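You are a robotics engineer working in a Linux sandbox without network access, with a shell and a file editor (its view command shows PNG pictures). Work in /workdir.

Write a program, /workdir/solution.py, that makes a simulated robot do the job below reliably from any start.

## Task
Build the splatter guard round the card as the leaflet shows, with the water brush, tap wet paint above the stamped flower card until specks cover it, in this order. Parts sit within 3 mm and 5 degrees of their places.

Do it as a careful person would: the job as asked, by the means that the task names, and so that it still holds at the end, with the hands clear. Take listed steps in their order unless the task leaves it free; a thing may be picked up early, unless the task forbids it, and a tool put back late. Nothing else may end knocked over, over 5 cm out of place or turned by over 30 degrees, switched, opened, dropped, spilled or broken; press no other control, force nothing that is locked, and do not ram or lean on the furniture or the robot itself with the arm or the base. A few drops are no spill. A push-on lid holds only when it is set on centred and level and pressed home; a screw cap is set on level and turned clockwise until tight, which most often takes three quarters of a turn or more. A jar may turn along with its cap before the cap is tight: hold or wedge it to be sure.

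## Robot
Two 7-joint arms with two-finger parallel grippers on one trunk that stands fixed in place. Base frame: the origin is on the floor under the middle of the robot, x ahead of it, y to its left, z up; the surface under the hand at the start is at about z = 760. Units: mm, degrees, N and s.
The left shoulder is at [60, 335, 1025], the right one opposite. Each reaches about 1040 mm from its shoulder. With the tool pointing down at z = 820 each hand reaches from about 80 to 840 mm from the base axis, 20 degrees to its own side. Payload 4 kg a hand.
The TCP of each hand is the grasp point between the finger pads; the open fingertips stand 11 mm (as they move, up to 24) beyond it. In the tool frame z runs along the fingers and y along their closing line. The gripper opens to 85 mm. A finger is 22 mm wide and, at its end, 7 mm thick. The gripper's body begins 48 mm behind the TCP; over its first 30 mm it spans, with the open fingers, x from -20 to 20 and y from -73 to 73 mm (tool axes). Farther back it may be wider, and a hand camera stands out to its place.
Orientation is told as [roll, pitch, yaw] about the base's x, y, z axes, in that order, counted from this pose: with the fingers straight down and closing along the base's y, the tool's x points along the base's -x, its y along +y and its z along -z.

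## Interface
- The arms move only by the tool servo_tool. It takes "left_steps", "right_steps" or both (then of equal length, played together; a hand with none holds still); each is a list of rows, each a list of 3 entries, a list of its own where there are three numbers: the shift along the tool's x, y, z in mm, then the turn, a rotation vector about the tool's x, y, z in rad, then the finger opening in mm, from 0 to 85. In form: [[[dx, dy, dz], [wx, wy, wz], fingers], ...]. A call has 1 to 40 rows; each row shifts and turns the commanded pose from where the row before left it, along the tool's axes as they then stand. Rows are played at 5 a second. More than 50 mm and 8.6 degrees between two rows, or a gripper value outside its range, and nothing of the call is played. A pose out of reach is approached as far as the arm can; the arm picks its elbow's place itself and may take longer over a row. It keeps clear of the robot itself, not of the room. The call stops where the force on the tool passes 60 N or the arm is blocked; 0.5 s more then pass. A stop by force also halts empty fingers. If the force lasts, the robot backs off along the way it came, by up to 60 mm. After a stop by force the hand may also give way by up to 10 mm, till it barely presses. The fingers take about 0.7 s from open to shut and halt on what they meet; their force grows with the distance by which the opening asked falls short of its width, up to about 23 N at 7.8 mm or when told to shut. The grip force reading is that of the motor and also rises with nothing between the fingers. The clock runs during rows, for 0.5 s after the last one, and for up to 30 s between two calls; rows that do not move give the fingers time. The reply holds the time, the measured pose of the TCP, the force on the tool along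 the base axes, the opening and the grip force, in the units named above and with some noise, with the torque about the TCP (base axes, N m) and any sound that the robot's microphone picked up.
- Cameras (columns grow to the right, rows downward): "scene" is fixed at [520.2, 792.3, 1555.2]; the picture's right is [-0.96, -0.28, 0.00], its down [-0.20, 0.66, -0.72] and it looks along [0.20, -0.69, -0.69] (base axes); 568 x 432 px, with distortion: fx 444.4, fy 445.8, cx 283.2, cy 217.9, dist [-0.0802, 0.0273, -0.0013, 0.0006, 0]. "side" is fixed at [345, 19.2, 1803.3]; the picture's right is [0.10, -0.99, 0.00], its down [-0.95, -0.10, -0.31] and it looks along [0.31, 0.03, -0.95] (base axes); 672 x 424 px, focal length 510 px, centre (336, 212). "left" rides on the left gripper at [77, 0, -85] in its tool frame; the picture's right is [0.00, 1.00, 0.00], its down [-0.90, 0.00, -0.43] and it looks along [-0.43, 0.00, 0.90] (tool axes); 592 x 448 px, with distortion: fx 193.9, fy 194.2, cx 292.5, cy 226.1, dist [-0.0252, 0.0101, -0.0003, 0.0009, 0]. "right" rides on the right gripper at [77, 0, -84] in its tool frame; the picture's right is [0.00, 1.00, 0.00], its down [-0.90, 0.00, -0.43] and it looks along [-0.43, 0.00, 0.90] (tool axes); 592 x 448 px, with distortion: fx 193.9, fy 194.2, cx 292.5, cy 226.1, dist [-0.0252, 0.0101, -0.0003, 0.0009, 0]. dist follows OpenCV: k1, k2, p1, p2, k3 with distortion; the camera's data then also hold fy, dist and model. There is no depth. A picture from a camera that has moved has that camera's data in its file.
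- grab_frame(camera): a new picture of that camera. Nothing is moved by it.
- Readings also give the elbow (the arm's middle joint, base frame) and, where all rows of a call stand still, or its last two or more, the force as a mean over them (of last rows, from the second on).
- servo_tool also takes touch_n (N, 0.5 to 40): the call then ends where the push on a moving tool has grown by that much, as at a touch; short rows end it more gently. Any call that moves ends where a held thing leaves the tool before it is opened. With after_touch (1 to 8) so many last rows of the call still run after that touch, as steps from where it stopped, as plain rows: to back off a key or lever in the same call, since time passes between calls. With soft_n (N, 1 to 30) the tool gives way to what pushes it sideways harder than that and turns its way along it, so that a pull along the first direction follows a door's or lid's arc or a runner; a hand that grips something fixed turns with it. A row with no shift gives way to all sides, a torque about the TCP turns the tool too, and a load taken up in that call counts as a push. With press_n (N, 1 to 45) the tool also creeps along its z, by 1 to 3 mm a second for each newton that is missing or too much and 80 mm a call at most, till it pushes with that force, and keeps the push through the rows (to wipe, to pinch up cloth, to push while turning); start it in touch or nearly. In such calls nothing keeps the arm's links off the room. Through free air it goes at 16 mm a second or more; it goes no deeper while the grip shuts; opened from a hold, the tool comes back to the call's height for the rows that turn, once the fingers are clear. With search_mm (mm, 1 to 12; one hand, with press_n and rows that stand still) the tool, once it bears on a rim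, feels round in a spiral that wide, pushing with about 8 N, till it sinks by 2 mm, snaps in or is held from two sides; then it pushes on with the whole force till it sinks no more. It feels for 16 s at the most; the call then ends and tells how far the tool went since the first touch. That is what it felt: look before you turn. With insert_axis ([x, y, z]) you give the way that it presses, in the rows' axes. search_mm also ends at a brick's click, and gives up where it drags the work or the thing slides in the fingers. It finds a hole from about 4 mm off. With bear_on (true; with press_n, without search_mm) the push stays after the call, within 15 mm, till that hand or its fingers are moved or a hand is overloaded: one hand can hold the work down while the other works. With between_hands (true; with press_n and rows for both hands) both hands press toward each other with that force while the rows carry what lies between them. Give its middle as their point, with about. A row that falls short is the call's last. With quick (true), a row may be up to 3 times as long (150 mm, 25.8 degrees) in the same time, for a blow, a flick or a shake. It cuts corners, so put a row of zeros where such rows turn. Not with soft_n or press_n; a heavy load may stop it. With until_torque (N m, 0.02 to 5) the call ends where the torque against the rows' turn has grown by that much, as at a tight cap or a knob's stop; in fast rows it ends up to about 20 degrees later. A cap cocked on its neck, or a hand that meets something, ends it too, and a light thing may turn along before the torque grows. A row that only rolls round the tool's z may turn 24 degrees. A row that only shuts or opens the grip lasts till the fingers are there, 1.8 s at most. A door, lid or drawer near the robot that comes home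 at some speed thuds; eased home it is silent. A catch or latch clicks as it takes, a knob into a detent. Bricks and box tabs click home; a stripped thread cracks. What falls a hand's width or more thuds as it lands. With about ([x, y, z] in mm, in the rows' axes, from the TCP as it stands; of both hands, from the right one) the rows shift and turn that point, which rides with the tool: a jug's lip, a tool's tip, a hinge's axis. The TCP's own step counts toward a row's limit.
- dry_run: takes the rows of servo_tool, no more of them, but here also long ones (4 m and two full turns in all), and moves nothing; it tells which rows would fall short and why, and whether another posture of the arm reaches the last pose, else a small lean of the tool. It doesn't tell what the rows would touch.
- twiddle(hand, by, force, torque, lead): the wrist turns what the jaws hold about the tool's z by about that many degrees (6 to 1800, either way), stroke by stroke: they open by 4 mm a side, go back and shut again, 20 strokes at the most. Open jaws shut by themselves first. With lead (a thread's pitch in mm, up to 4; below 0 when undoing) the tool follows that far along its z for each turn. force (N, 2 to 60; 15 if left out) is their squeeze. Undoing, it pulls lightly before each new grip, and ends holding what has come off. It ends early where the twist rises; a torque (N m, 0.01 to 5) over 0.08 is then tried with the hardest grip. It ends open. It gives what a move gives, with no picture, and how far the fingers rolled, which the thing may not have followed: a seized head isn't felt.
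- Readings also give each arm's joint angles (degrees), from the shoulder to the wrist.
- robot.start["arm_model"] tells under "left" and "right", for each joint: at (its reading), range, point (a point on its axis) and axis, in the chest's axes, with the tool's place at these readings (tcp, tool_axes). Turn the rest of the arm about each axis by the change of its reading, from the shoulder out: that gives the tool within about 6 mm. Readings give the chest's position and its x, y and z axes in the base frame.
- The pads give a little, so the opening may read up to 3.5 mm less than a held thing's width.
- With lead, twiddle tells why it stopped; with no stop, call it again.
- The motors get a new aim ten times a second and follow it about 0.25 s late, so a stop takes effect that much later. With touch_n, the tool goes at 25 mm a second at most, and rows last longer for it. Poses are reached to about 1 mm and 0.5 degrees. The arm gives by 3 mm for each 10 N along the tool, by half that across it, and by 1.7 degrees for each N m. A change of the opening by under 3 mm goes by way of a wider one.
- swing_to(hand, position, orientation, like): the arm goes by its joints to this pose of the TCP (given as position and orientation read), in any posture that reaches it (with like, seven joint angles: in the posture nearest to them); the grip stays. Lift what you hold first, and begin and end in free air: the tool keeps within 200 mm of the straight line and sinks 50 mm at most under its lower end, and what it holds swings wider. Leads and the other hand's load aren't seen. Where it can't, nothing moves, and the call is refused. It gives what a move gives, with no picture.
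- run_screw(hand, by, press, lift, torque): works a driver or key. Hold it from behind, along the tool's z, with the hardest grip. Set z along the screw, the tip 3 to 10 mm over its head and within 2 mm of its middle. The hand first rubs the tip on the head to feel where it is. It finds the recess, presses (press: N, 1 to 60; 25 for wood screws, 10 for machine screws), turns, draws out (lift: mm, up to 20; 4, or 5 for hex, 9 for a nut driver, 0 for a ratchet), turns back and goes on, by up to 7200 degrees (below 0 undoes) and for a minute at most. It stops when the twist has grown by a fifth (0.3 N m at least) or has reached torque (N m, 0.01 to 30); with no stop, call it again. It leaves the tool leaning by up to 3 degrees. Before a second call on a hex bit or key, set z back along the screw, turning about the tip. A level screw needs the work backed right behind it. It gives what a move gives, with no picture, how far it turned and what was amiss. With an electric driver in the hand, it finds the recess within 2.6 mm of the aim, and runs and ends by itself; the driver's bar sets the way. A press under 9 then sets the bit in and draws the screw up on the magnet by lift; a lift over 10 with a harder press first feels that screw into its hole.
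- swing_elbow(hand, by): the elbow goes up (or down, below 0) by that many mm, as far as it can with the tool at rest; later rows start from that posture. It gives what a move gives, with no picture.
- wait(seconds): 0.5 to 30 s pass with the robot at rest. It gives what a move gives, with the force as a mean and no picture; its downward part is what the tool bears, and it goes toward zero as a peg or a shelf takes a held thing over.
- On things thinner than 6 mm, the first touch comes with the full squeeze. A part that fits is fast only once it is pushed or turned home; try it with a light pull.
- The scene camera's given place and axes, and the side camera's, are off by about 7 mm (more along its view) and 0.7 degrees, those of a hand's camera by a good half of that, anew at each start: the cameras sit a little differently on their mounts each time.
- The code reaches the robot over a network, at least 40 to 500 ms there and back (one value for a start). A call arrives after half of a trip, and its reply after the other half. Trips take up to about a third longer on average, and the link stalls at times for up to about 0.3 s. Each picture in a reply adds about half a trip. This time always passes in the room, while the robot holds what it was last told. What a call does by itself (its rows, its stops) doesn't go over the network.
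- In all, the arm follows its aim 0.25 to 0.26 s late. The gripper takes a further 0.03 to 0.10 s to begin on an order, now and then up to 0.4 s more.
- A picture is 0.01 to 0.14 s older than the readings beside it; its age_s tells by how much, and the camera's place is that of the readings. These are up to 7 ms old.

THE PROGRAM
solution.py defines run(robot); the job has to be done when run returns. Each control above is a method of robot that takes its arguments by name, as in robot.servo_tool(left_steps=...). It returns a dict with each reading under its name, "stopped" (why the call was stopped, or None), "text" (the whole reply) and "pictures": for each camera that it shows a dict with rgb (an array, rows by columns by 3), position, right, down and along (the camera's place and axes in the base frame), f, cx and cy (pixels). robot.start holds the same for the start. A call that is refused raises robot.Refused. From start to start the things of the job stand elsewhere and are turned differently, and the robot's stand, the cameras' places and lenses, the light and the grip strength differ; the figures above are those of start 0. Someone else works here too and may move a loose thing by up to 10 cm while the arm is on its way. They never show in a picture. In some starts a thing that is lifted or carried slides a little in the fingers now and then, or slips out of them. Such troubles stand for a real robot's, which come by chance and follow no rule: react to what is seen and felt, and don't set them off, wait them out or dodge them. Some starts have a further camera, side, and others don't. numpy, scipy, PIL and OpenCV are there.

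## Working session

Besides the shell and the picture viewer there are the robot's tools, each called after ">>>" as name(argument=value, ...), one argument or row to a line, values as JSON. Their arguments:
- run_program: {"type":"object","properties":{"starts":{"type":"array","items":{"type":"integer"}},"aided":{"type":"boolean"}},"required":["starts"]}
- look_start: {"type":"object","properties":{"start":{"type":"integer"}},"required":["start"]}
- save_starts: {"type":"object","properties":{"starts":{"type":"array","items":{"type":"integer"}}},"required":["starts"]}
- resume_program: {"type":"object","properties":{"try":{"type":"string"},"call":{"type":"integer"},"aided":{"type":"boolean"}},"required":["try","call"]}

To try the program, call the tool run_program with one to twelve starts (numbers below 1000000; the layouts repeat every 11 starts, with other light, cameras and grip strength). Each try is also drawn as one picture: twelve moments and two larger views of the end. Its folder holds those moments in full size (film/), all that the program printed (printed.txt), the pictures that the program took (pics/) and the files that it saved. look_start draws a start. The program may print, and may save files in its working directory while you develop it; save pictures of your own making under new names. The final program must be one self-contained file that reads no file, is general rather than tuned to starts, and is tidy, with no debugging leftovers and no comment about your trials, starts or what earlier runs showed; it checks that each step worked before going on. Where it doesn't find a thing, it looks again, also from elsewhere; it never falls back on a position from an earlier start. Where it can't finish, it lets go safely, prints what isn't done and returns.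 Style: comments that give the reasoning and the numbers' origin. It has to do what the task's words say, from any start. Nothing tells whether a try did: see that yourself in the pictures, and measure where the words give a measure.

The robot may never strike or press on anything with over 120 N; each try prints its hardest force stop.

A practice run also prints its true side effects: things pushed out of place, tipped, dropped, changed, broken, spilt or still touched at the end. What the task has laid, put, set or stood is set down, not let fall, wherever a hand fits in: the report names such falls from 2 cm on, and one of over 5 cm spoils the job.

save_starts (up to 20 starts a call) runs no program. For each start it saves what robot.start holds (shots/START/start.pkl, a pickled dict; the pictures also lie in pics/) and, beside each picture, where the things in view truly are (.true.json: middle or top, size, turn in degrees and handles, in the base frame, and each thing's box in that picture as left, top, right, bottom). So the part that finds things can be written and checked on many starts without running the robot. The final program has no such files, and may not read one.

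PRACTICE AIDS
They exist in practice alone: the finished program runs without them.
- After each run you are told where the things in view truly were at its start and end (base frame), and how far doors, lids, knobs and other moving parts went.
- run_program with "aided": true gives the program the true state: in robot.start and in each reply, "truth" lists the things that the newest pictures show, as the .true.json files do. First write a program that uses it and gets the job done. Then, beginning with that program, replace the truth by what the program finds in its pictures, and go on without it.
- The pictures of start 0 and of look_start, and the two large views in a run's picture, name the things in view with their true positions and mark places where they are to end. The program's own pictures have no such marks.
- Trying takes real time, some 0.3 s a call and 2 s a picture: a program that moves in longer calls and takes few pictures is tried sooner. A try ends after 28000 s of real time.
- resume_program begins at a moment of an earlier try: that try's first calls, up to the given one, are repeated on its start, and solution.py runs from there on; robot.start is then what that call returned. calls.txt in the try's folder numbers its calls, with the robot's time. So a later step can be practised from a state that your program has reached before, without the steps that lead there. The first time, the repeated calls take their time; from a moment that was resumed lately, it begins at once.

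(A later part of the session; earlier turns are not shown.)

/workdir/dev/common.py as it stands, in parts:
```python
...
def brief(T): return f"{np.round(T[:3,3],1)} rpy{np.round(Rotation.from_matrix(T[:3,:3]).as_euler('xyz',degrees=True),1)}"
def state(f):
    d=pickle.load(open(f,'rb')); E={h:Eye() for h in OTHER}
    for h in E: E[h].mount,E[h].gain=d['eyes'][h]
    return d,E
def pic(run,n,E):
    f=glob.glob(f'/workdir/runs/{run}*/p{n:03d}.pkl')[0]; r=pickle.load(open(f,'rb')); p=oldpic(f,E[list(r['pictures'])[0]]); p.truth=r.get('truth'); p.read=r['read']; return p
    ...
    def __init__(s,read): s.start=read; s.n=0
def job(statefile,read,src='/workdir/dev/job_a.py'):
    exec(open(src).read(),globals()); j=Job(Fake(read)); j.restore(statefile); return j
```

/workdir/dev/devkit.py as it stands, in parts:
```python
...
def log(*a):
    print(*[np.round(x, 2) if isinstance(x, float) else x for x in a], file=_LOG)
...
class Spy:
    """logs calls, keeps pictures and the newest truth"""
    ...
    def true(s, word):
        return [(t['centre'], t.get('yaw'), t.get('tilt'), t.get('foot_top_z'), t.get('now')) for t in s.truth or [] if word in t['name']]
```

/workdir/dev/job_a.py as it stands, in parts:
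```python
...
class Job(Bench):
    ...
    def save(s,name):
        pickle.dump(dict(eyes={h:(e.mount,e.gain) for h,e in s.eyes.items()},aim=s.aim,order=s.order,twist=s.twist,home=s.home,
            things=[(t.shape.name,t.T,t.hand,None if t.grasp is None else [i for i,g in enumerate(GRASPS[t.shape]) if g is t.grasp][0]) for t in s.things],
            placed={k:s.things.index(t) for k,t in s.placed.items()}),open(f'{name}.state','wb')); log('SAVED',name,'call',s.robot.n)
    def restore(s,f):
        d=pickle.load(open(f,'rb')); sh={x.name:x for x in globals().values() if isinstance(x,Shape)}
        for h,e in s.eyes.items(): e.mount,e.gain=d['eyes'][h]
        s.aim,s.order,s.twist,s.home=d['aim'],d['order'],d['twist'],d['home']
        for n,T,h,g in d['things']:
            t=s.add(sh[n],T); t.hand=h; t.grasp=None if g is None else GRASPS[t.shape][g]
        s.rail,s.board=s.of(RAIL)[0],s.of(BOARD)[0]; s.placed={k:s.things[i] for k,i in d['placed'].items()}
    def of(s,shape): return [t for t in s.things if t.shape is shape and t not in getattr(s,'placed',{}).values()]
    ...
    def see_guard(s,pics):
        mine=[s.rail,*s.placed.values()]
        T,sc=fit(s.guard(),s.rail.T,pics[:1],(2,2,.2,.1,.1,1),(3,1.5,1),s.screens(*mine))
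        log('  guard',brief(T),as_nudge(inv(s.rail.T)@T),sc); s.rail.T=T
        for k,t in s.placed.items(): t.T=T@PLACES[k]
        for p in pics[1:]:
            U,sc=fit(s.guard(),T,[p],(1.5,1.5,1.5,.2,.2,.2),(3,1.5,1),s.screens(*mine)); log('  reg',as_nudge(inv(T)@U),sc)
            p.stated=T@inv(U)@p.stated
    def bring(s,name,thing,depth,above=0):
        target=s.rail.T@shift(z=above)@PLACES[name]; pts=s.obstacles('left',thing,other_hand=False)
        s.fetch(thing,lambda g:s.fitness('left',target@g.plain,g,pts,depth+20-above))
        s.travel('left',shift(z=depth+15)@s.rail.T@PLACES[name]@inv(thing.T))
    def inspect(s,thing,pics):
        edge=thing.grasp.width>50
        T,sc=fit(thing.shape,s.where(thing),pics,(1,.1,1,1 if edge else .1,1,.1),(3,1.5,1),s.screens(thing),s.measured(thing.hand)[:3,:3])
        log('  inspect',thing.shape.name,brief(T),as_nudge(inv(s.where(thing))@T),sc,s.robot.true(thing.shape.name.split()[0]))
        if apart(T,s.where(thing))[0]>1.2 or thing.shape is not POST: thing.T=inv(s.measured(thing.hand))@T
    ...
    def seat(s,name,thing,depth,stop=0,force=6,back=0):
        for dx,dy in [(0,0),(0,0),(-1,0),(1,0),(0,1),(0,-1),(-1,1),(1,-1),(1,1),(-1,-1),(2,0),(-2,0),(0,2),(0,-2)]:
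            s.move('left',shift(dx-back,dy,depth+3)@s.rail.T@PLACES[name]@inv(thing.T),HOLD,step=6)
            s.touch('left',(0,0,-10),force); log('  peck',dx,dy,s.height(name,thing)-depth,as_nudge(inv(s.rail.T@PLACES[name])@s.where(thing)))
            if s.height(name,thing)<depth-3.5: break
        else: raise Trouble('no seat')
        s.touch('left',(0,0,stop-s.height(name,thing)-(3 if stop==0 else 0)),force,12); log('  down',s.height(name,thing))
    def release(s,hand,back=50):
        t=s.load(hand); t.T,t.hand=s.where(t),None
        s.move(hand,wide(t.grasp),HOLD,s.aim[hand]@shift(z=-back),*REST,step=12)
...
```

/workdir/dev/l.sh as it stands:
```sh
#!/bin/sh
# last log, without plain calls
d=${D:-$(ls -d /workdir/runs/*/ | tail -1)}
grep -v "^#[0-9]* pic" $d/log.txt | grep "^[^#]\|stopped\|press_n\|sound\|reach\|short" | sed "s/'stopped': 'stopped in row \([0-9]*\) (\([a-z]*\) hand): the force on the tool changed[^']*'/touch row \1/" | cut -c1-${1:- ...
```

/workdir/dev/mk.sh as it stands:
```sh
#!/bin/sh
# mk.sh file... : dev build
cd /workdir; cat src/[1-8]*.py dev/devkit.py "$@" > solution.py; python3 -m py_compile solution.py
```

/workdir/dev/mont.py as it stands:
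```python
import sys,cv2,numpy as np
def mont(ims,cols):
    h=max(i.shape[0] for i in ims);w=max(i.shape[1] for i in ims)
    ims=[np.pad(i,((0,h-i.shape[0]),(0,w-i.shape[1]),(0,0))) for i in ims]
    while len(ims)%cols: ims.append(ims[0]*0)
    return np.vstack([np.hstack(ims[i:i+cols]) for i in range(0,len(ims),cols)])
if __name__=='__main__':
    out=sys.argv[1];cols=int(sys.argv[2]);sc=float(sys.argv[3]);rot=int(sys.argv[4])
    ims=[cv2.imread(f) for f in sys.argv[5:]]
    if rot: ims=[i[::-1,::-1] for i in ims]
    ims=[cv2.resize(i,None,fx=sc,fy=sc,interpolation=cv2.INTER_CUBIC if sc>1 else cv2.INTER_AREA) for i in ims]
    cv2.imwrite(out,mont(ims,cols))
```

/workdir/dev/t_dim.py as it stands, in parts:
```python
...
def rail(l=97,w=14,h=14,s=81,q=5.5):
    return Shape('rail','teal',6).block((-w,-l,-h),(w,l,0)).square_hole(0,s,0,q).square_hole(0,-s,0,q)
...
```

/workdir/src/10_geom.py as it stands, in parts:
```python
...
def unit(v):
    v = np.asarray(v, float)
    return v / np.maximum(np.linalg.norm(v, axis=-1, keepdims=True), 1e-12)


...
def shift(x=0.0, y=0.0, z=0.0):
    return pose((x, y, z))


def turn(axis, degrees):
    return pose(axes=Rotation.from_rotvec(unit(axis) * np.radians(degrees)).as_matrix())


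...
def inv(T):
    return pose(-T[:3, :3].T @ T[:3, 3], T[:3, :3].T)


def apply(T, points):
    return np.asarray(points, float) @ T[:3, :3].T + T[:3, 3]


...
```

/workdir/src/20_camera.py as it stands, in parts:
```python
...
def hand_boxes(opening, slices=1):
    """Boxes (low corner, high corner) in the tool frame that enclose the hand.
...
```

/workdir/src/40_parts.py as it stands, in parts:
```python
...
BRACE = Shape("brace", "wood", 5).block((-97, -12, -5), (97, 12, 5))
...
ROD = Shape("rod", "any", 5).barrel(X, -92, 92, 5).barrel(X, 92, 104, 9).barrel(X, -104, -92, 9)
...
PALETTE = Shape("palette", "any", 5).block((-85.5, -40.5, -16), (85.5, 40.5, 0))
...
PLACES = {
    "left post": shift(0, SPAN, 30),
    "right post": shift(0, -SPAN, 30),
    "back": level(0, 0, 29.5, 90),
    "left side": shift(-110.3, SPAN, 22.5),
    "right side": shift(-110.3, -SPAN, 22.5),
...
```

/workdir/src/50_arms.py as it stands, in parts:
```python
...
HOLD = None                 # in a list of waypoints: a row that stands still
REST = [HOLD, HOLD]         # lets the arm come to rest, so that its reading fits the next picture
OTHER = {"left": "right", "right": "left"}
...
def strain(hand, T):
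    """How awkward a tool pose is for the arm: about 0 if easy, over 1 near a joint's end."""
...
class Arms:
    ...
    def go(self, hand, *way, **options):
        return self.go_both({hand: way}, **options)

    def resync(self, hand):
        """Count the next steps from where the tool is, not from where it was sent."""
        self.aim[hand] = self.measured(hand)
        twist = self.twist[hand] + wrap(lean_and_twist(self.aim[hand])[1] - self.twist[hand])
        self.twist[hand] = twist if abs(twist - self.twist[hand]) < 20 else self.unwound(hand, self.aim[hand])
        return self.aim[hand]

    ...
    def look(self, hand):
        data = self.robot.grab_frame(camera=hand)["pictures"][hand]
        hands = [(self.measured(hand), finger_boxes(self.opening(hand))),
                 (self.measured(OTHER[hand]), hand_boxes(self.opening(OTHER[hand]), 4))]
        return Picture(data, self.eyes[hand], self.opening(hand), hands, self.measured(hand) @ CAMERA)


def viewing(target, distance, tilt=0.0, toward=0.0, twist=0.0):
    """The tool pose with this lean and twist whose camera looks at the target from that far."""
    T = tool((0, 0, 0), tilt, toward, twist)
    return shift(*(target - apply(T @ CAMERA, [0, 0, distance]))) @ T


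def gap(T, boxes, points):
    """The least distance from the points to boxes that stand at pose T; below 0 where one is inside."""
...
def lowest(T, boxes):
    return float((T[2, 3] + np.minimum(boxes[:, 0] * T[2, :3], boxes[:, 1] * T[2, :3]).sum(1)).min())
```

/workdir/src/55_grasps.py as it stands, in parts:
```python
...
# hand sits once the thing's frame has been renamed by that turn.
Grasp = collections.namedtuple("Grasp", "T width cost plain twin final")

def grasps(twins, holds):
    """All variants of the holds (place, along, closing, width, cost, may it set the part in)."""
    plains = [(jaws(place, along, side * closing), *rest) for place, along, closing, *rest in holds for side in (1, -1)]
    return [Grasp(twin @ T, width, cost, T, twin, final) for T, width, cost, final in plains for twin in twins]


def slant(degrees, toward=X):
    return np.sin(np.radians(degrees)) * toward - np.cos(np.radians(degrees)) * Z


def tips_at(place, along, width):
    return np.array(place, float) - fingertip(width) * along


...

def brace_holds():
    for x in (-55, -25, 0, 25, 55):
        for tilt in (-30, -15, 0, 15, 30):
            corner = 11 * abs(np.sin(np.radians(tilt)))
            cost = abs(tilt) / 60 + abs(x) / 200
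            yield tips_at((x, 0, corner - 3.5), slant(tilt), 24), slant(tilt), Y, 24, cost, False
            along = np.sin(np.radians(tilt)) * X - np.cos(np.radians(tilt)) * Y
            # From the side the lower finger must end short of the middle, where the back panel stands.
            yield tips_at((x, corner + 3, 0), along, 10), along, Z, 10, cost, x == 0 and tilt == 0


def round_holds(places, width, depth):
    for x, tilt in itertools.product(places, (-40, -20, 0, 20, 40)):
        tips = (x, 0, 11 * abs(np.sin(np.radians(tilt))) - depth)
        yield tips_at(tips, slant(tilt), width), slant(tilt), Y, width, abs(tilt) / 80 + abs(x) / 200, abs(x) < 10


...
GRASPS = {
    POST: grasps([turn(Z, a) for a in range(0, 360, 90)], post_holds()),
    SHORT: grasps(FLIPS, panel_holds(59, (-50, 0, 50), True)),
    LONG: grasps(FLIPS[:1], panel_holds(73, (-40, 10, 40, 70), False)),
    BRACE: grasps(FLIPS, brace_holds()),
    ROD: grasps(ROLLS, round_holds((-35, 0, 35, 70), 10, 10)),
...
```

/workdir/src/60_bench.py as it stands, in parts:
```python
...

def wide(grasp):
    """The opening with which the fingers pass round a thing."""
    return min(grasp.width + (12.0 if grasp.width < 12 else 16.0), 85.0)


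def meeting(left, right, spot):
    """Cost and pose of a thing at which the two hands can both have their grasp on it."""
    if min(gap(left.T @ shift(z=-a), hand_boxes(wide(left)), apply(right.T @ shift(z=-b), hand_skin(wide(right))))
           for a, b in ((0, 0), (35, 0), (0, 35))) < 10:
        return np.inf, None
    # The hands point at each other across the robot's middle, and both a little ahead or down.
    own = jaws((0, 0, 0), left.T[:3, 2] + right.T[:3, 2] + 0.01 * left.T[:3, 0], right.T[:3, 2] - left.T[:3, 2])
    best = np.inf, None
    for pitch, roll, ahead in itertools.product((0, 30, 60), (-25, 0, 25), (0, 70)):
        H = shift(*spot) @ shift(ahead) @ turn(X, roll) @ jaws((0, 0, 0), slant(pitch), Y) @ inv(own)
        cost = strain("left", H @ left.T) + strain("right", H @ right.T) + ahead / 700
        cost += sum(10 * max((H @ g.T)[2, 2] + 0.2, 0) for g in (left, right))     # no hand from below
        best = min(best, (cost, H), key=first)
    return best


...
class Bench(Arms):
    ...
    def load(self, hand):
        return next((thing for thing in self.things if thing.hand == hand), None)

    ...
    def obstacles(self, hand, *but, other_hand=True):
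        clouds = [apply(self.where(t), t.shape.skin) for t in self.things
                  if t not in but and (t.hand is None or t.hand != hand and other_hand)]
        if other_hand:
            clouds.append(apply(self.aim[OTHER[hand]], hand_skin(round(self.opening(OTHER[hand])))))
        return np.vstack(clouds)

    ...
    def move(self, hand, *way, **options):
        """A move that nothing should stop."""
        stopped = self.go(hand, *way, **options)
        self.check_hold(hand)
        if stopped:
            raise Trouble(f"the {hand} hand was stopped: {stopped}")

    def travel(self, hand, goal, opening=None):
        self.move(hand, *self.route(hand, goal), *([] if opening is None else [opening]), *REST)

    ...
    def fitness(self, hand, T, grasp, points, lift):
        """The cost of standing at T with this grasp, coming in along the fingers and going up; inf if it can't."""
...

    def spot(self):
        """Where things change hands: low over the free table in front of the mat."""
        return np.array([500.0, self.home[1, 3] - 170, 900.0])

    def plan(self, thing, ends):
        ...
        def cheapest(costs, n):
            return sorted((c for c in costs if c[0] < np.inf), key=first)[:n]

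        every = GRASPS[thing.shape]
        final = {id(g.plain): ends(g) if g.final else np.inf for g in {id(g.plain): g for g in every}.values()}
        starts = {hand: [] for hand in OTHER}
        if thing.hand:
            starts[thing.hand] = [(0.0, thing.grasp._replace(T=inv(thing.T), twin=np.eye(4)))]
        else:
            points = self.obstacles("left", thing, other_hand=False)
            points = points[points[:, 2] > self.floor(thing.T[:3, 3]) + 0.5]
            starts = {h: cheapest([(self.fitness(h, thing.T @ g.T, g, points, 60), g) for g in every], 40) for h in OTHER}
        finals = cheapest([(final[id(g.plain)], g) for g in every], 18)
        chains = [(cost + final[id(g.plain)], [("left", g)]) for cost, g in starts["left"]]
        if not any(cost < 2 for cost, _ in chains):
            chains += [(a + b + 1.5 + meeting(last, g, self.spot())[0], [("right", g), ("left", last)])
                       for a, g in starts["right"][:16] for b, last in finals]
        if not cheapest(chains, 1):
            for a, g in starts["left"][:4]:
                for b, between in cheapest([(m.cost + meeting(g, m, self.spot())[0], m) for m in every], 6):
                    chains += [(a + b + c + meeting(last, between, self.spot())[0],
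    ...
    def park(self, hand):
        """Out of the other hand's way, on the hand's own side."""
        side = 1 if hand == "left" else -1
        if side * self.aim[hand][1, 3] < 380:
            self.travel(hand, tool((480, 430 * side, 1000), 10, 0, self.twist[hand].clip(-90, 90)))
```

View /workdir/view/a.png

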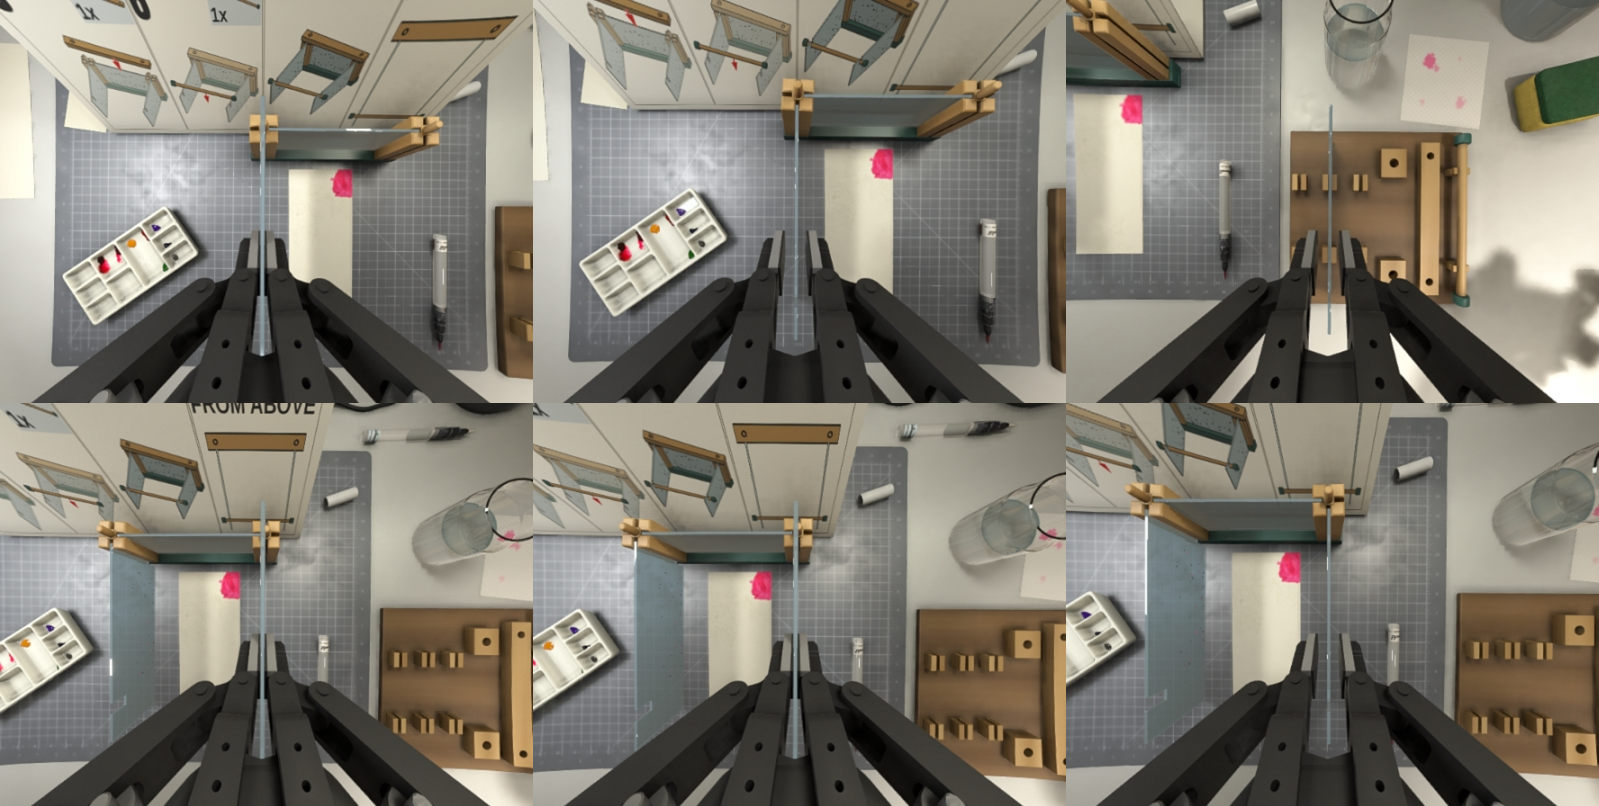

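```bash
cd /workdir; python3 - <<'E'
s=open('src/55_grasps.py').read()
old=s[s.index("def brace_holds"):s.index("def round_holds")]
s=s.replace(old,'''def brace_holds():
    for x, tilt in itertools.product((-70, -45, 0, 45, 70), (-30, -15, 0, 15, 30)):
        corner, cost = 11 * abs(np.sin(np.radians(tilt))), abs(tilt) / 60 + abs(x) / 200
        yield tips_at((x, 0, corner - 3.5), slant(tilt), 24), slant(tilt), Y, 24, cost, False
        along = turn(X, -90)[:3, :3] @ slant(tilt)
        yield tips_at((x, corner - 10, 0), along, 10), along, Z, 10, cost, False
    # Only a slanted hand reaches the pins. It holds the brace level across two opposite edges.
    along = unit([0, -10, -24])
    yield tips_at(13 * along, along, 26), along, unit([0, -24, 10]), 26, 0, True


''')
open('src/55_grasps.py','w').write(s)
s=open('dev/job_a.py').read()
s=s.replace("edge=thing.grasp.width>50","edge=thing.grasp.width>50 or thing.shape is BRACE")
open('dev/job_a.py','w').write(s)
E
cat > dev/main_a.py <<'E'
def run(robot):
    j=Job(Spy(robot)); j.restore('/workdir/runs/018_start0/f.state')
    t=j.of(BRACE)[0]; name='top'; j.bring('top',t,13); j.park('right'); j.save('g')
    p=[j.look('left')]; j.see_guard(p); j.inspect(t,p)
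    j.move('left',shift(0,0,18)@j.rail.T@PLACES[name]@inv(t.T),*REST,step=6)
    p=[j.look('left')]; j.see_guard(p); j.inspect(t,p)
    j.seat(name,t,13,force=4); j.release('left'); j.placed[name]=t; j.see_guard([j.look('left')]); log(j.robot.true('brace'))
    j.save('h')
    t=j.of(ROD)[0]; name='bar'; j.bring(name,t,14); j.park('right')
    p=[j.look('left')]; j.see_guard(p); j.inspect(t,p)
    j.seat(name,t,14,force=3); j.release('left'); j.placed[name]=t; j.see_guard([j.look('left')]); log(j.robot.true('rod'))
    j.save('i')
E
dev/mk.sh dev/job_a.py dev/main_a.py
```

```text
(no output)
```

>>> resume_program(
  try="018_start0",
  call=137,
  aided=true,
)

```text
start 0: the program crashed; ended at 236 s after 0 calls; force stops 0; side effects: none; picture: runs/019_start0/film.png
truly, at the start (base frame, mm): grooved post middle [617.0, -103.0, 812.0], turned -90.0 degrees; long guard panel middle [691.0, 15.0, 805.0], turned 0.0 degrees; grooved post middle [618.0, -248.0, 801.0], turned -38.0 degrees; long guard panel middle [691.0, -23.0, 805.0], turned 0.0 degrees; short guard panel middle [687.0, -61.0, 798.0], turned 0.0 degrees; wooden guard brace middle [687.0, -150.0, 774.0], turned 0.0 degrees; wooden tapping rod middle [687.0, -186.0, 786.0], turned -90.0 degrees; water brush middle [710.0, 116.0, 770.0], turned 90.0 degrees; stamped flower card middle [743.0, 278.0, 763.0], its own corners [[635.0, 322.0, 763.0], [636.0, 233.0, 763.0], [852.0, 235.0, 763.0], [851.0, 323.0, 763.0]], 100% lying open; water brush head middle [640.0, 116.0, 770.0], turned 90.0 degrees; small project board middle [687.0, -85.0, 773.0], turned -90.0 degrees; cutting mat middle [801.0, 350.0, 761.0], turned -90.0 degrees; sponge middle [845.0, -325.0, 776.0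]
truly, at the end (base frame, mm): grooved post middle [876.0, 359.0, 808.0], turned -3.0 degrees; long guard panel middle [763.0, 359.0, 799.0], turned 0.0 degrees; grooved post middle [876.0, 198.0, 808.0], turned 2.0 degrees; long guard panel middle [765.0, 197.0, 799.0], turned 0.0 degrees; short guard panel middle [876.0, 279.0, 806.0], turned -90.0 degrees; wooden guard brace middle [687.0, -150.0, 774.0], turned 0.0 degrees; wooden tapping rod middle [687.0, -186.0, 786.0], turned -90.0 degrees; water brush middle [710.0, 116.0, 770.0], turned 90.0 degrees; stamped flower card middle [743.0, 278.0, 763.0], its own corners [[635.0, 321.0, 763.0], [636.0, 233.0, 763.0], [852.0, 235.0, 763.0], [851.0, 323.0, 763.0]], 100% lying open; water brush head middle [640.0, 116.0, 770.0], turned 90.0 degrees; green guard rail middle [876.0, 279.0, 770.0], turned -90.0 degrees; cutting mat middle [801.0, 350.0, 761.0], turned -90.0 degrees; brush cover middle [956.0, 94.0, 771.0], turned 20.0 degrees; splatter guard leaflet middle [984.0, 360.0, 902.0], turned -90.0 degrees; rinse jar middle [900.0, -50.0, 801.0], turned -90.0 degrees; small project board middle [687.0, -85.0, 773.0], turned -90.0 degrees
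Traceback (most recent call last):
  File "solution.py", line 1223, in run
    t=j.of(BRACE)[0]; name='top'; j.bring('top',t,13); j.park('right'); j.save('g')
                                  ~~~~~~~^^^^^^^^^^^^
  File "solution.py", line 1174, in bring
    s.fetch(thing,lambda g:s.fitness('left',target@g.plain,g,pts,depth+20-above))
    ~~~~~~~^^^^^^^^^^^^^^^^^^^^^^^^^^^^^^^^^^^^^^^^^^^^^^^^^^^^^^^^^^^^^^^^^^^^^^
  File "solution.py", line 1070, in fetch
    for hand, grasp in self.plan(thing, ends):
                       ~~~~~~~~~^^^^^^^^^^^^^
  File "solution.py", line 1037, in plan
    raise Trouble(f"no hand can get at the {thing.shape.name}")
<run_path>.Trouble: no hand can get at the brace
```

```bash
cd /workdir; dev/l.sh 300; rm -f view/a.png; python3 dev/mont.py view/a.png 3 0.9 0 $(ls runs/019_start0/pics/*.png | tail -9)
```

```text
ls: cannot access 'runs/019_start0/pics/*.png': No such file or directory
Traceback (most recent call last):
  File "/workdir/dev/mont.py", line 12, in <module>
    cv2.imwrite(out,mont(ims,cols))
                    ~~~~^^^^^^^^^^
  File "/workdir/dev/mont.py", line 3, in mont
    h=max(i.shape[0] for i in ims);w=max(i.shape[1] for i in ims)
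ValueError: max() iterable argument is empty
```

View /workdir/view/a.png

```text
The path /workdir/view/a.png does not exist. Please provide a valid path.
```

```bash
cd /workdir; cat > dev/t1.py <<'E'
exec(open('/workdir/dev/common.py').read())
d,E=state('runs/018_start0/f.state'); j=job('runs/018_start0/f.state',pic('018',40,E).read)
t=j.of(BRACE)[0]; pts=j.obstacles('left',t,other_hand=False)
target=j.rail.T@PLACES['top']
for g in GRASPS[BRACE][::4]:
    if g.final: T=target@g.plain; print(brief(T),j.fitness('left',T,g,pts,33),strain('left',T),strain('left',shift(z=33)@T),gap(T,hand_boxes(42),pts))
pts=pts[pts[:,2]>769.6]
for g in GRASPS[BRACE][::16]:
    T=t.T@g.T; print(brief(T),round(j.fitness('right',T,g,pts,60),2),round(strain('right',T),2),lowest(T,hand_boxes(24)),gap(T,hand_boxes(40,3),pts))
E
python3 dev/t1.py | head -20
```

```text
[871.5 277.7 852.1] rpy[157.7  -0.3  90.4] 0.8876866342723915 0.722115687375701 0.8876866342723915 13.477310180664062
[871.5 277.7 852.1] rpy[-157.7    0.3  -89.6] 0.8876866342723915 0.722115687375701 0.8876866342723915 13.477310180664062
[ 629.  -150.6  796.4] rpy[-179.9  -30.  -179.9] inf 100.0 770.4177110228953 -2.5200233459472656
[ 623.3 -150.6  796.1] rpy[-180.   -15.  -179.9] inf 0.72 770.4176421476252 -2.5200233459472656
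[ 617.2 -150.6  794. ] rpy[-180.    -0.  -179.9] inf 0.67 770.4176186555532 -2.3875732421875
[ 611.1 -150.6  796.1] rpy[-180.    15.  -179.9] inf 0.61 770.4189740419358 -2.2537899017333984
[ 605.4 -150.6  796.4] rpy[-179.9   30.  -179.9] inf 0.53 770.4189051666657 -1.8502864837646484
[ 654.  -150.6  796.4] rpy[-179.9  -30.  -179.9] inf 100.0 770.4161441155607 -1.7762813568115234
[ 648.3 -150.6  796.1] rpy[-180.   -15.  -179.9] inf 0.74 770.4160752402905 -1.7868022918701172
[ 642.2 -150.6  794. ] rpy[-180.    -0.  -179.9] inf 0.69 770.4160517482185 -1.8016700744628906
[ 636.1 -150.6  796.1] rpy[-180.    15.  -179.9] inf 0.63 770.417407134601 -2.214967727661133
[ 630.4 -150.6  796.4] rpy[-179.9   30.  -179.9] inf 0.56 770.4173382593309 -2.5150508880615234
[ 699.  -150.5  796.4] rpy[-179.9  -30.  -179.9] inf 100.0 770.4133236823582 -1.6979312896728516
[ 693.3 -150.5  796.1] rpy[-180.   -15.  -179.9] inf 100.0 770.413254807088 -1.712799072265625
[ 687.2 -150.5  794. ] rpy[-180.    -0.  -179.9] inf 0.72 770.413231315016 -1.7169666290283203
[ 681.1 -150.5  796.1] rpy[-180.    15.  -179.9] inf 0.66 770.4145867013987 -1.7233200073242188
[ 675.4 -150.5  796.4] rpy[-179.9   30.  -179.9] inf 0.6 770.4145178261285 -1.7296733856201172
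[ 744.  -150.4  796.4] rpy[-179.9  -30.  -179.9] inf 100.0 770.4105032491557 -2.4454593658447266
[ 738.3 -150.4  796.1] rpy[-180.   -15.  -179.9] inf 100.0 770.4104343738856 -2.179227828979492
[ 732.2 -150.4  794. ] rpy[-180.    -0.  -179.9] inf 0.74 770.4104108818135 -1.6322650909423828
```

```bash
cd /workdir; python3 - <<'E'
s=open('src/55_grasps.py').read()
s=s.replace('"T width cost plain twin final"','"T width opening cost plain twin final"').replace("Grasp(twin @ T, width, cost,","Grasp(twin @ T, width, min(width + 16, 85), cost,")
open('src/55_grasps.py','w').write(s)
s=open('src/60_bench.py').read()
s=s[:s.index("def wide(grasp)")]+s[s.index("def meeting"):]
s=s.replace("wide(left)","left.opening").replace("wide(right)","right.opening").replace("wide(grasp)","grasp.opening")
s=s.replace('''            starts = {h: cheapest([(self.fitness(h, thing.T @ g.T, g, points, 60), g) for g in every], 40) for h in OTHER}
''','''            starts = {hand: cheapest([self.pick_cost(hand, thing, g, points) for g in every], 40) for hand in OTHER}
''')
s=s.replace('''    def spot(self):''','''    def pick_cost(self, hand, thing, grasp, points):
        """Where other things stand close, the fingers go in less wide open."""
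        best = np.inf, grasp
        for play, extra in ((7, 0.8), (11, 0.3), (16, 0)):
            grasp = grasp._replace(opening=min(grasp.width + play, 85))
            cost = self.fitness(hand, thing.T @ grasp.T, grasp, points, 60) + extra
            if cost >= best[0]:
                break
            best = cost, grasp
        return best

    def spot(self):''')
open('src/60_bench.py','w').write(s)
s=open('dev/job_a.py').read()
s=s.replace("[i for i,g in enumerate(GRASPS[t.shape]) if g is t.grasp][0]","tuple(t.grasp)").replace("None if g is None else GRASPS[t.shape][g]","Grasp(*g) if isinstance(g,tuple) else None")
open('dev/job_a.py','w').write(s)
E
dev/mk.sh dev/job_a.py dev/main_a.py
```

```text
(no output)
```

>>> resume_program(
  try="018_start0",
  call=137,
  aided=true,
)

```text
start 0: the program crashed; ended at 279 s after 23 calls; force stops 0; side effects: guard brace is still touched; picture: runs/020_start0/film.png
truly, at the start (base frame, mm): grooved post middle [617.0, -103.0, 812.0], turned -90.0 degrees; long guard panel middle [691.0, 15.0, 805.0], turned 0.0 degrees; grooved post middle [618.0, -248.0, 801.0], turned -38.0 degrees; long guard panel middle [691.0, -23.0, 805.0], turned 0.0 degrees; short guard panel middle [687.0, -61.0, 798.0], turned 0.0 degrees; wooden guard brace middle [687.0, -150.0, 774.0], turned 0.0 degrees; wooden tapping rod middle [687.0, -186.0, 786.0], turned -90.0 degrees; water brush middle [710.0, 116.0, 770.0], turned 90.0 degrees; stamped flower card middle [743.0, 278.0, 763.0], its own corners [[635.0, 322.0, 763.0], [636.0, 233.0, 763.0], [852.0, 235.0, 763.0], [851.0, 323.0, 763.0]], 100% lying open; water brush head middle [640.0, 116.0, 770.0], turned 90.0 degrees; small project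 board middle [687.0, -85.0, 773.0], turned -90.0 degrees; cutting mat middle [801.0, 350.0, 761.0], turned -90.0 degrees; sponge middle [845.0, -325.0, 776.0]
truly, at the end (base frame, mm): grooved post middle [876.0, 358.0, 809.0], turned 0.0 degrees; long guard panel middle [763.0, 359.0, 800.0], turned 0.0 degrees; grooved post middle [877.0, 198.0, 808.0], turned 0.0 degrees; long guard panel middle [765.0, 197.0, 799.0], turned 1.0 degrees; short guard panel middle [876.0, 278.0, 806.0], turned -90.0 degrees; wooden guard brace middle [876.0, 278.0, 842.0], turned -90.0 degrees; wooden tapping rod middle [687.0, -186.0, 786.0], turned -90.0 degrees; water brush middle [710.0, 116.0, 770.0], turned 90.0 degrees; stamped flower card middle [743.0, 278.0, 763.0], its own corners [[635.0, 321.0, 763.0], [636.0, 233.0, 763.0], [852.0, 235.0, 763.0], [851.0, 323.0, 763.0]], 100% lying open; green guard rail middle [876.0, 279.0, 770.0], turned -90.0 degrees; splatter guard leaflet middle [984.0, 360.0, 902.0], turned -90.0 degrees; cutting mat middle [801.0, 350.0, 761.0], turned -90.0 degrees; brush cover middle [956.0, 94.0, 771.0], turned 20.0 degrees; craft heat tool middle [1095.0, 250.0, 786.0], turned -90.0 degrees; water brush head middle [640.0, 116.0, 770.0], turned 90.0 degrees; porcelain palette middle [720.0, 535.0, 771.0], turned -55.0 degrees
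truly, parts that move: water brush tuft turns from 0 (shut) to 65 (open) degrees: 0 at the start, 0 to 0 on the way, 0 at the end
Traceback (most recent call last):
  File "solution.py", line 1233, in run
    j.seat(name,t,13,force=4); j.release('left'); j.placed[name]=t; j.see_guard([j.look('left')]); log(j.robot.true('brace'))
                               ~~~~~~~~~^^^^^^^^
  File "solution.py", line 1197, in release
    s.move(hand,wide(t.grasp),HOLD,s.aim[hand]@shift(z=-back),*REST,step=12)
                ^^^^
NameError: name 'wide' is not defined
```

```bash
cd /workdir; dev/l.sh 300; rm -f view/a.png; python3 dev/mont.py view/a.png 3 0.9 0 $(ls runs/020_start0/pics/*.png | tail -9)
```

```text
take right brace [-45.    0.   20.1] rpy[180.   0.   0.] 24
  refit brace [ 687.5 -150.3  774.1] rpy[-0.  -0.   0.1] moved [ 0.22  0.27  0.2  -0.   -0.01 -0.03] score 0.98
take left brace [0.  4.1 9.7] rpy[-157.4    0.   180. ] 26
  refit brace [500.6 106.6 898.4] rpy[77.7  1.1  1. ] moved [-0.33  0.11 -0.39 -1.17  0.83  0.06] score 0.92
SAVED g call 17
  guard [875.5 278.5 777.3] rpy[0.4 0.3 0.4] [ 0.3   0.33  0.01  0.07 -0.01  0.03] 0.73
  inspect brace [876.1 278.  870. ] rpy[-0.4 -1.  90.5] [ 0.04 -0.39 -1.08 -0.68 -0.56  0.17] 0.48 [([876.0, 278.0, 870.0], -90.0, 179, [864.0, 877.0], None)]
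  guard [875.9 278.6 777.4] rpy[0.5 0.3 0.4] [ 0.39  0.08  0.05  0.07  0.04 -0.03] 0.7
  inspect brace [878.  277.2 859.8] rpy[ 0.1 -0.4 90.6] [-0.16 -0.12 -0.37 -0.38 -0.16  0.06] 0.48 [([878.0, 277.0, 861.0], -89.0, 180, [855.0, 866.0], None)]
  peck 0 0 -5.92 [-1.73 -0.02  7.08 -0.24  0.07  0.22]
#23 t278.8  L5 [872.2, 277.3, 851.9] F[-0.1, 0.3, 1.2] w25.8 {'touch_n': 4} {touch row 5} 
  down -1.34
```

View /workdir/view/a.png

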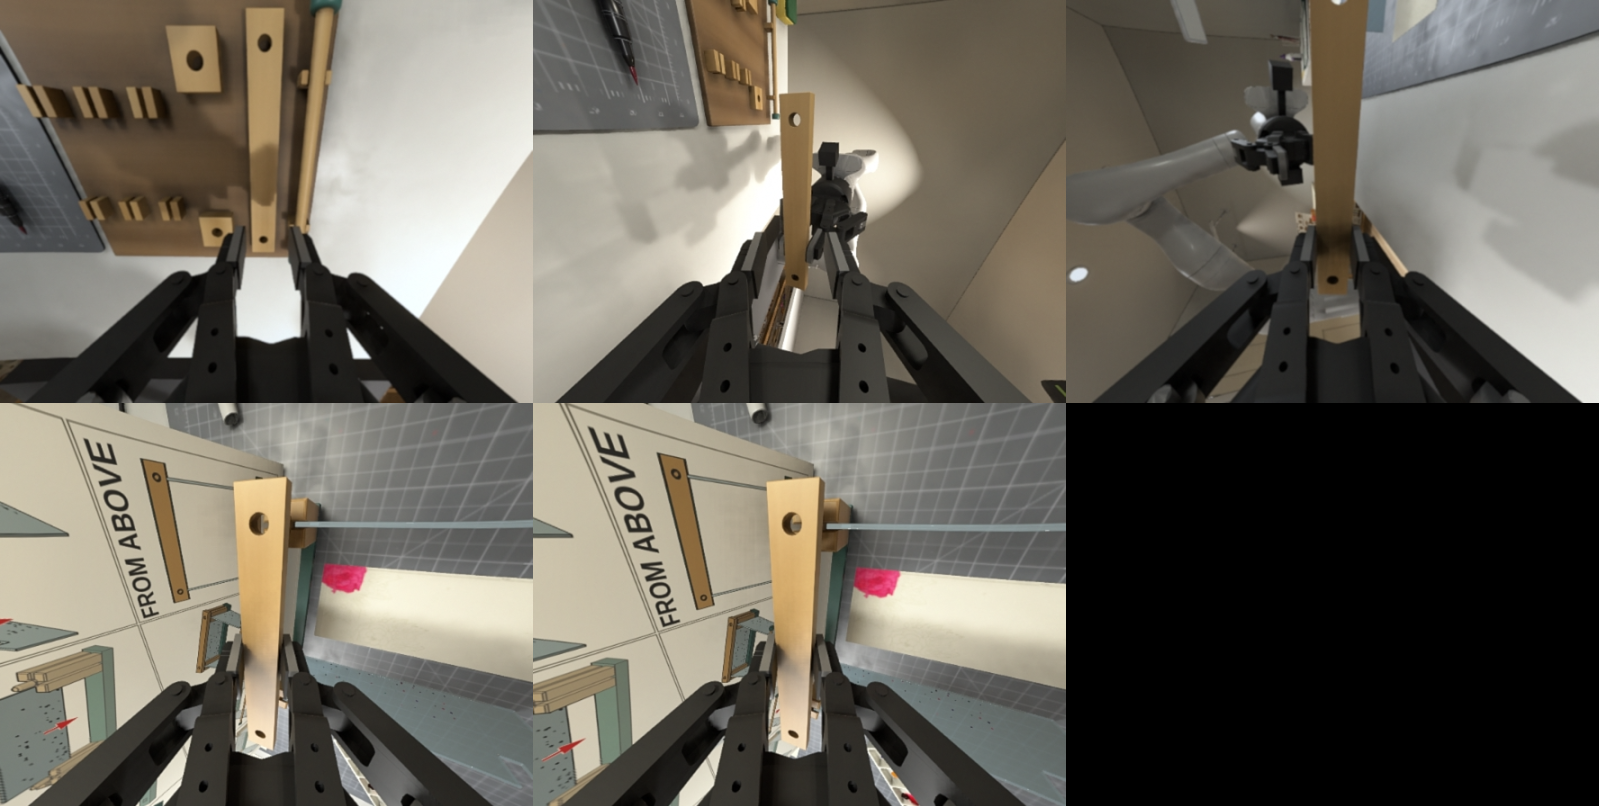

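```bash
cd /workdir; sed -i 's/wide(t.grasp)/t.grasp.opening/' dev/job_a.py
cat > dev/main_a.py <<'E'
def run(robot):
    j=Job(Spy(robot)); j.restore('/workdir/runs/020_start0/g.state'); j.resync('left'); t=j.load('left'); name='top'
    j.release('left'); j.placed[name]=t; j.see_guard([j.look('left')]); log(j.robot.true('brace'))
    j.save('h')
    t=j.of(ROD)[0]; name='bar'; j.bring(name,t,14); j.park('right')
    p=[j.look('left')]; j.see_guard(p); j.inspect(t,p)
    j.seat(name,t,14,force=3); j.release('left'); j.placed[name]=t; j.see_guard([j.look('left')]); log(j.robot.true('rod'))
    j.save('i')
    for h in (0,90,-90):
        j.travel('left',viewing(apply(j.of(PALETTE)[0].T,[-10,15,-10]),130,20,h,h),85); j.look('left')
    j.go('left',HOLD); j.save('j')
E
dev/mk.sh dev/job_a.py dev/main_a.py
```

```text
(no output)
```

>>> resume_program(
  try="020_start0",
  call=160,
  aided=true,
)

```text
start 0: the program ran to its end; ended at 327 s after 25 calls; force stops 0; side effects: none; picture: runs/021_start0/film.png
truly, at the start (base frame, mm): grooved post middle [617.0, -103.0, 812.0], turned -90.0 degrees; long guard panel middle [691.0, 15.0, 805.0], turned 0.0 degrees; grooved post middle [618.0, -248.0, 801.0], turned -38.0 degrees; long guard panel middle [691.0, -23.0, 805.0], turned 0.0 degrees; short guard panel middle [687.0, -61.0, 798.0], turned 0.0 degrees; wooden guard brace middle [687.0, -150.0, 774.0], turned 0.0 degrees; wooden tapping rod middle [687.0, -186.0, 786.0], turned -90.0 degrees; water brush middle [710.0, 116.0, 770.0], turned 90.0 degrees; stamped flower card middle [743.0, 278.0, 763.0], its own corners [[635.0, 322.0, 763.0], [636.0, 233.0, 763.0], [852.0, 235.0, 763.0], [851.0, 323.0, 763.0]], 100% lying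 open; water brush head middle [640.0, 116.0, 770.0], turned 90.0 degrees; small project board middle [687.0, -85.0, 773.0], turned -90.0 degrees; cutting mat middle [801.0, 350.0, 761.0], turned -90.0 degrees; sponge middle [845.0, -325.0, 776.0]
truly, at the end (base frame, mm): grooved post middle [876.0, 359.0, 808.0], turned 0.0 degrees; long guard panel middle [763.0, 359.0, 799.0], turned 0.0 degrees; grooved post middle [877.0, 198.0, 808.0], turned 0.0 degrees; long guard panel middle [765.0, 197.0, 799.0], turned 1.0 degrees; short guard panel middle [876.0, 278.0, 806.0], turned -90.0 degrees; wooden guard brace middle [876.0, 278.0, 842.0], turned -90.0 degrees; wooden tapping rod middle [695.0, 278.0, 823.0], turned -179.0 degrees; water brush middle [710.0, 116.0, 770.0], turned 90.0 degrees; stamped flower card middle [743.0, 278.0, 763.0], its own corners [[635.0, 321.0, 763.0], [636.0, 233.0, 763.0], [852.0, 235.0, 763.0], [851.0, 323.0, 763.0]], 100% lying open; porcelain palette middle [686.0, 521.0, 771.0], turned -73.0 degrees; paper offcut middle [956.0, 605.0, 763.0], its own corners [[910.0, 642.0, 763.0], [902.0, 582.0, 763.0], [1001.0, 569.0, 763.0], [1009.0, 628.0, 763.0]], 100% lying open; cutting mat middle [801.0, 350.0, 761.0], turned -90.0 degrees; blank card middle [915.0, 735.0, 760.0], its own corners [[806.0, 775.0, 760.0], [809.0, 687.0, 760.0], [1025.0, 694.0, 760.0], [1022.0, 783.0, 760.0]], 100% lying open; pink ink pad lid middle [862.0, 845.0, 774.0], turned -87.0 degrees; pink ink pad middle [862.0, 845.0, 767.0], turned -87.0 degrees; green guard rail middle [876.0, 279.0, 770.0], turned -90.0 degrees
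truly, parts that move: water brush tuft turns from 0 (shut) to 65 (open) degrees: 0 at the start, 0 to 0 on the way, 0 at the end
```

```bash
cd /workdir; dev/l.sh 300; rm -f view/a.png; python3 dev/mont.py view/a.png 3 1 0 $(ls runs/021_start0/pics/*.png | tail -6)
```

```text
  guard [875.8 278.6 777.2] rpy[0.4 0.2 0.5] [ 0.64  0.49 -0.11  0.05 -0.04  0.09] 0.66
[([876.0, 278.0, 842.0], -90.0, 180, [837.0, 847.0], None)]
SAVED h call 2
take left rod [ 0.  0. 14.] rpy[180.   0. 180.] 10
  refit rod [ 686.8 -185.9  785.7] rpy[-0.   0.  -0.2] moved [-0.39  0.45 -0.07 -0.    0.03 -0.15] score 0.85
  guard [876.1 278.6 777. ] rpy[0.2 0.2 0.5] [ 0.27 -0.09 -0.22 -0.16 -0.07  0.06] 0.73
  inspect rod [692.3 274.6 858.2] rpy[ 0.2  0.  90.3] [ 0.1   0.02 -0.45 -0.    0.4  -0.02] 0.82 [([692.0, 275.0, 862.0], 1.0, 90, [848.0, 875.0], None)]
#15 t306.1  L9 [689.9, 277.2, 854.3] F[-0.6, 0.4, 0.0] w9.4 {'touch_n': 3} {touch row 9} 
  peck 0 0 -4.05 [ 1.12  1.2   9.95  0.23 -0.04 -0.27]
#16 t307.3  L6 [689.9, 276.8, 854.0] F[-0.3, 0.7, 0.5] w9.4 {'touch_n': 3} {touch row 3} 
  down 9.65
  guard [875.7 278.7 776.9] rpy[0.2 0.1 0.7] [-0.37  0.15 -0.06 -0.04 -0.05  0.11] 0.66
[([695.0, 278.0, 823.0], -179.0, 90, [810.0, 836.0], None)]
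SAVED i call 18
#23 t325.8  L27 [724.0, 572.9, 792.3] F[-0.2, -0.4, -0.1] w85.0 q[-24, 83, 42, 2, -54, 100, 84]  {'left hand out of reach, approached as far as the arm can': 'row 21 (row 21: joint 4 at its end (1 is at the shoulder); short by 3.0 mm and 8.0 degrees)'} 
SAVED j call 25
```

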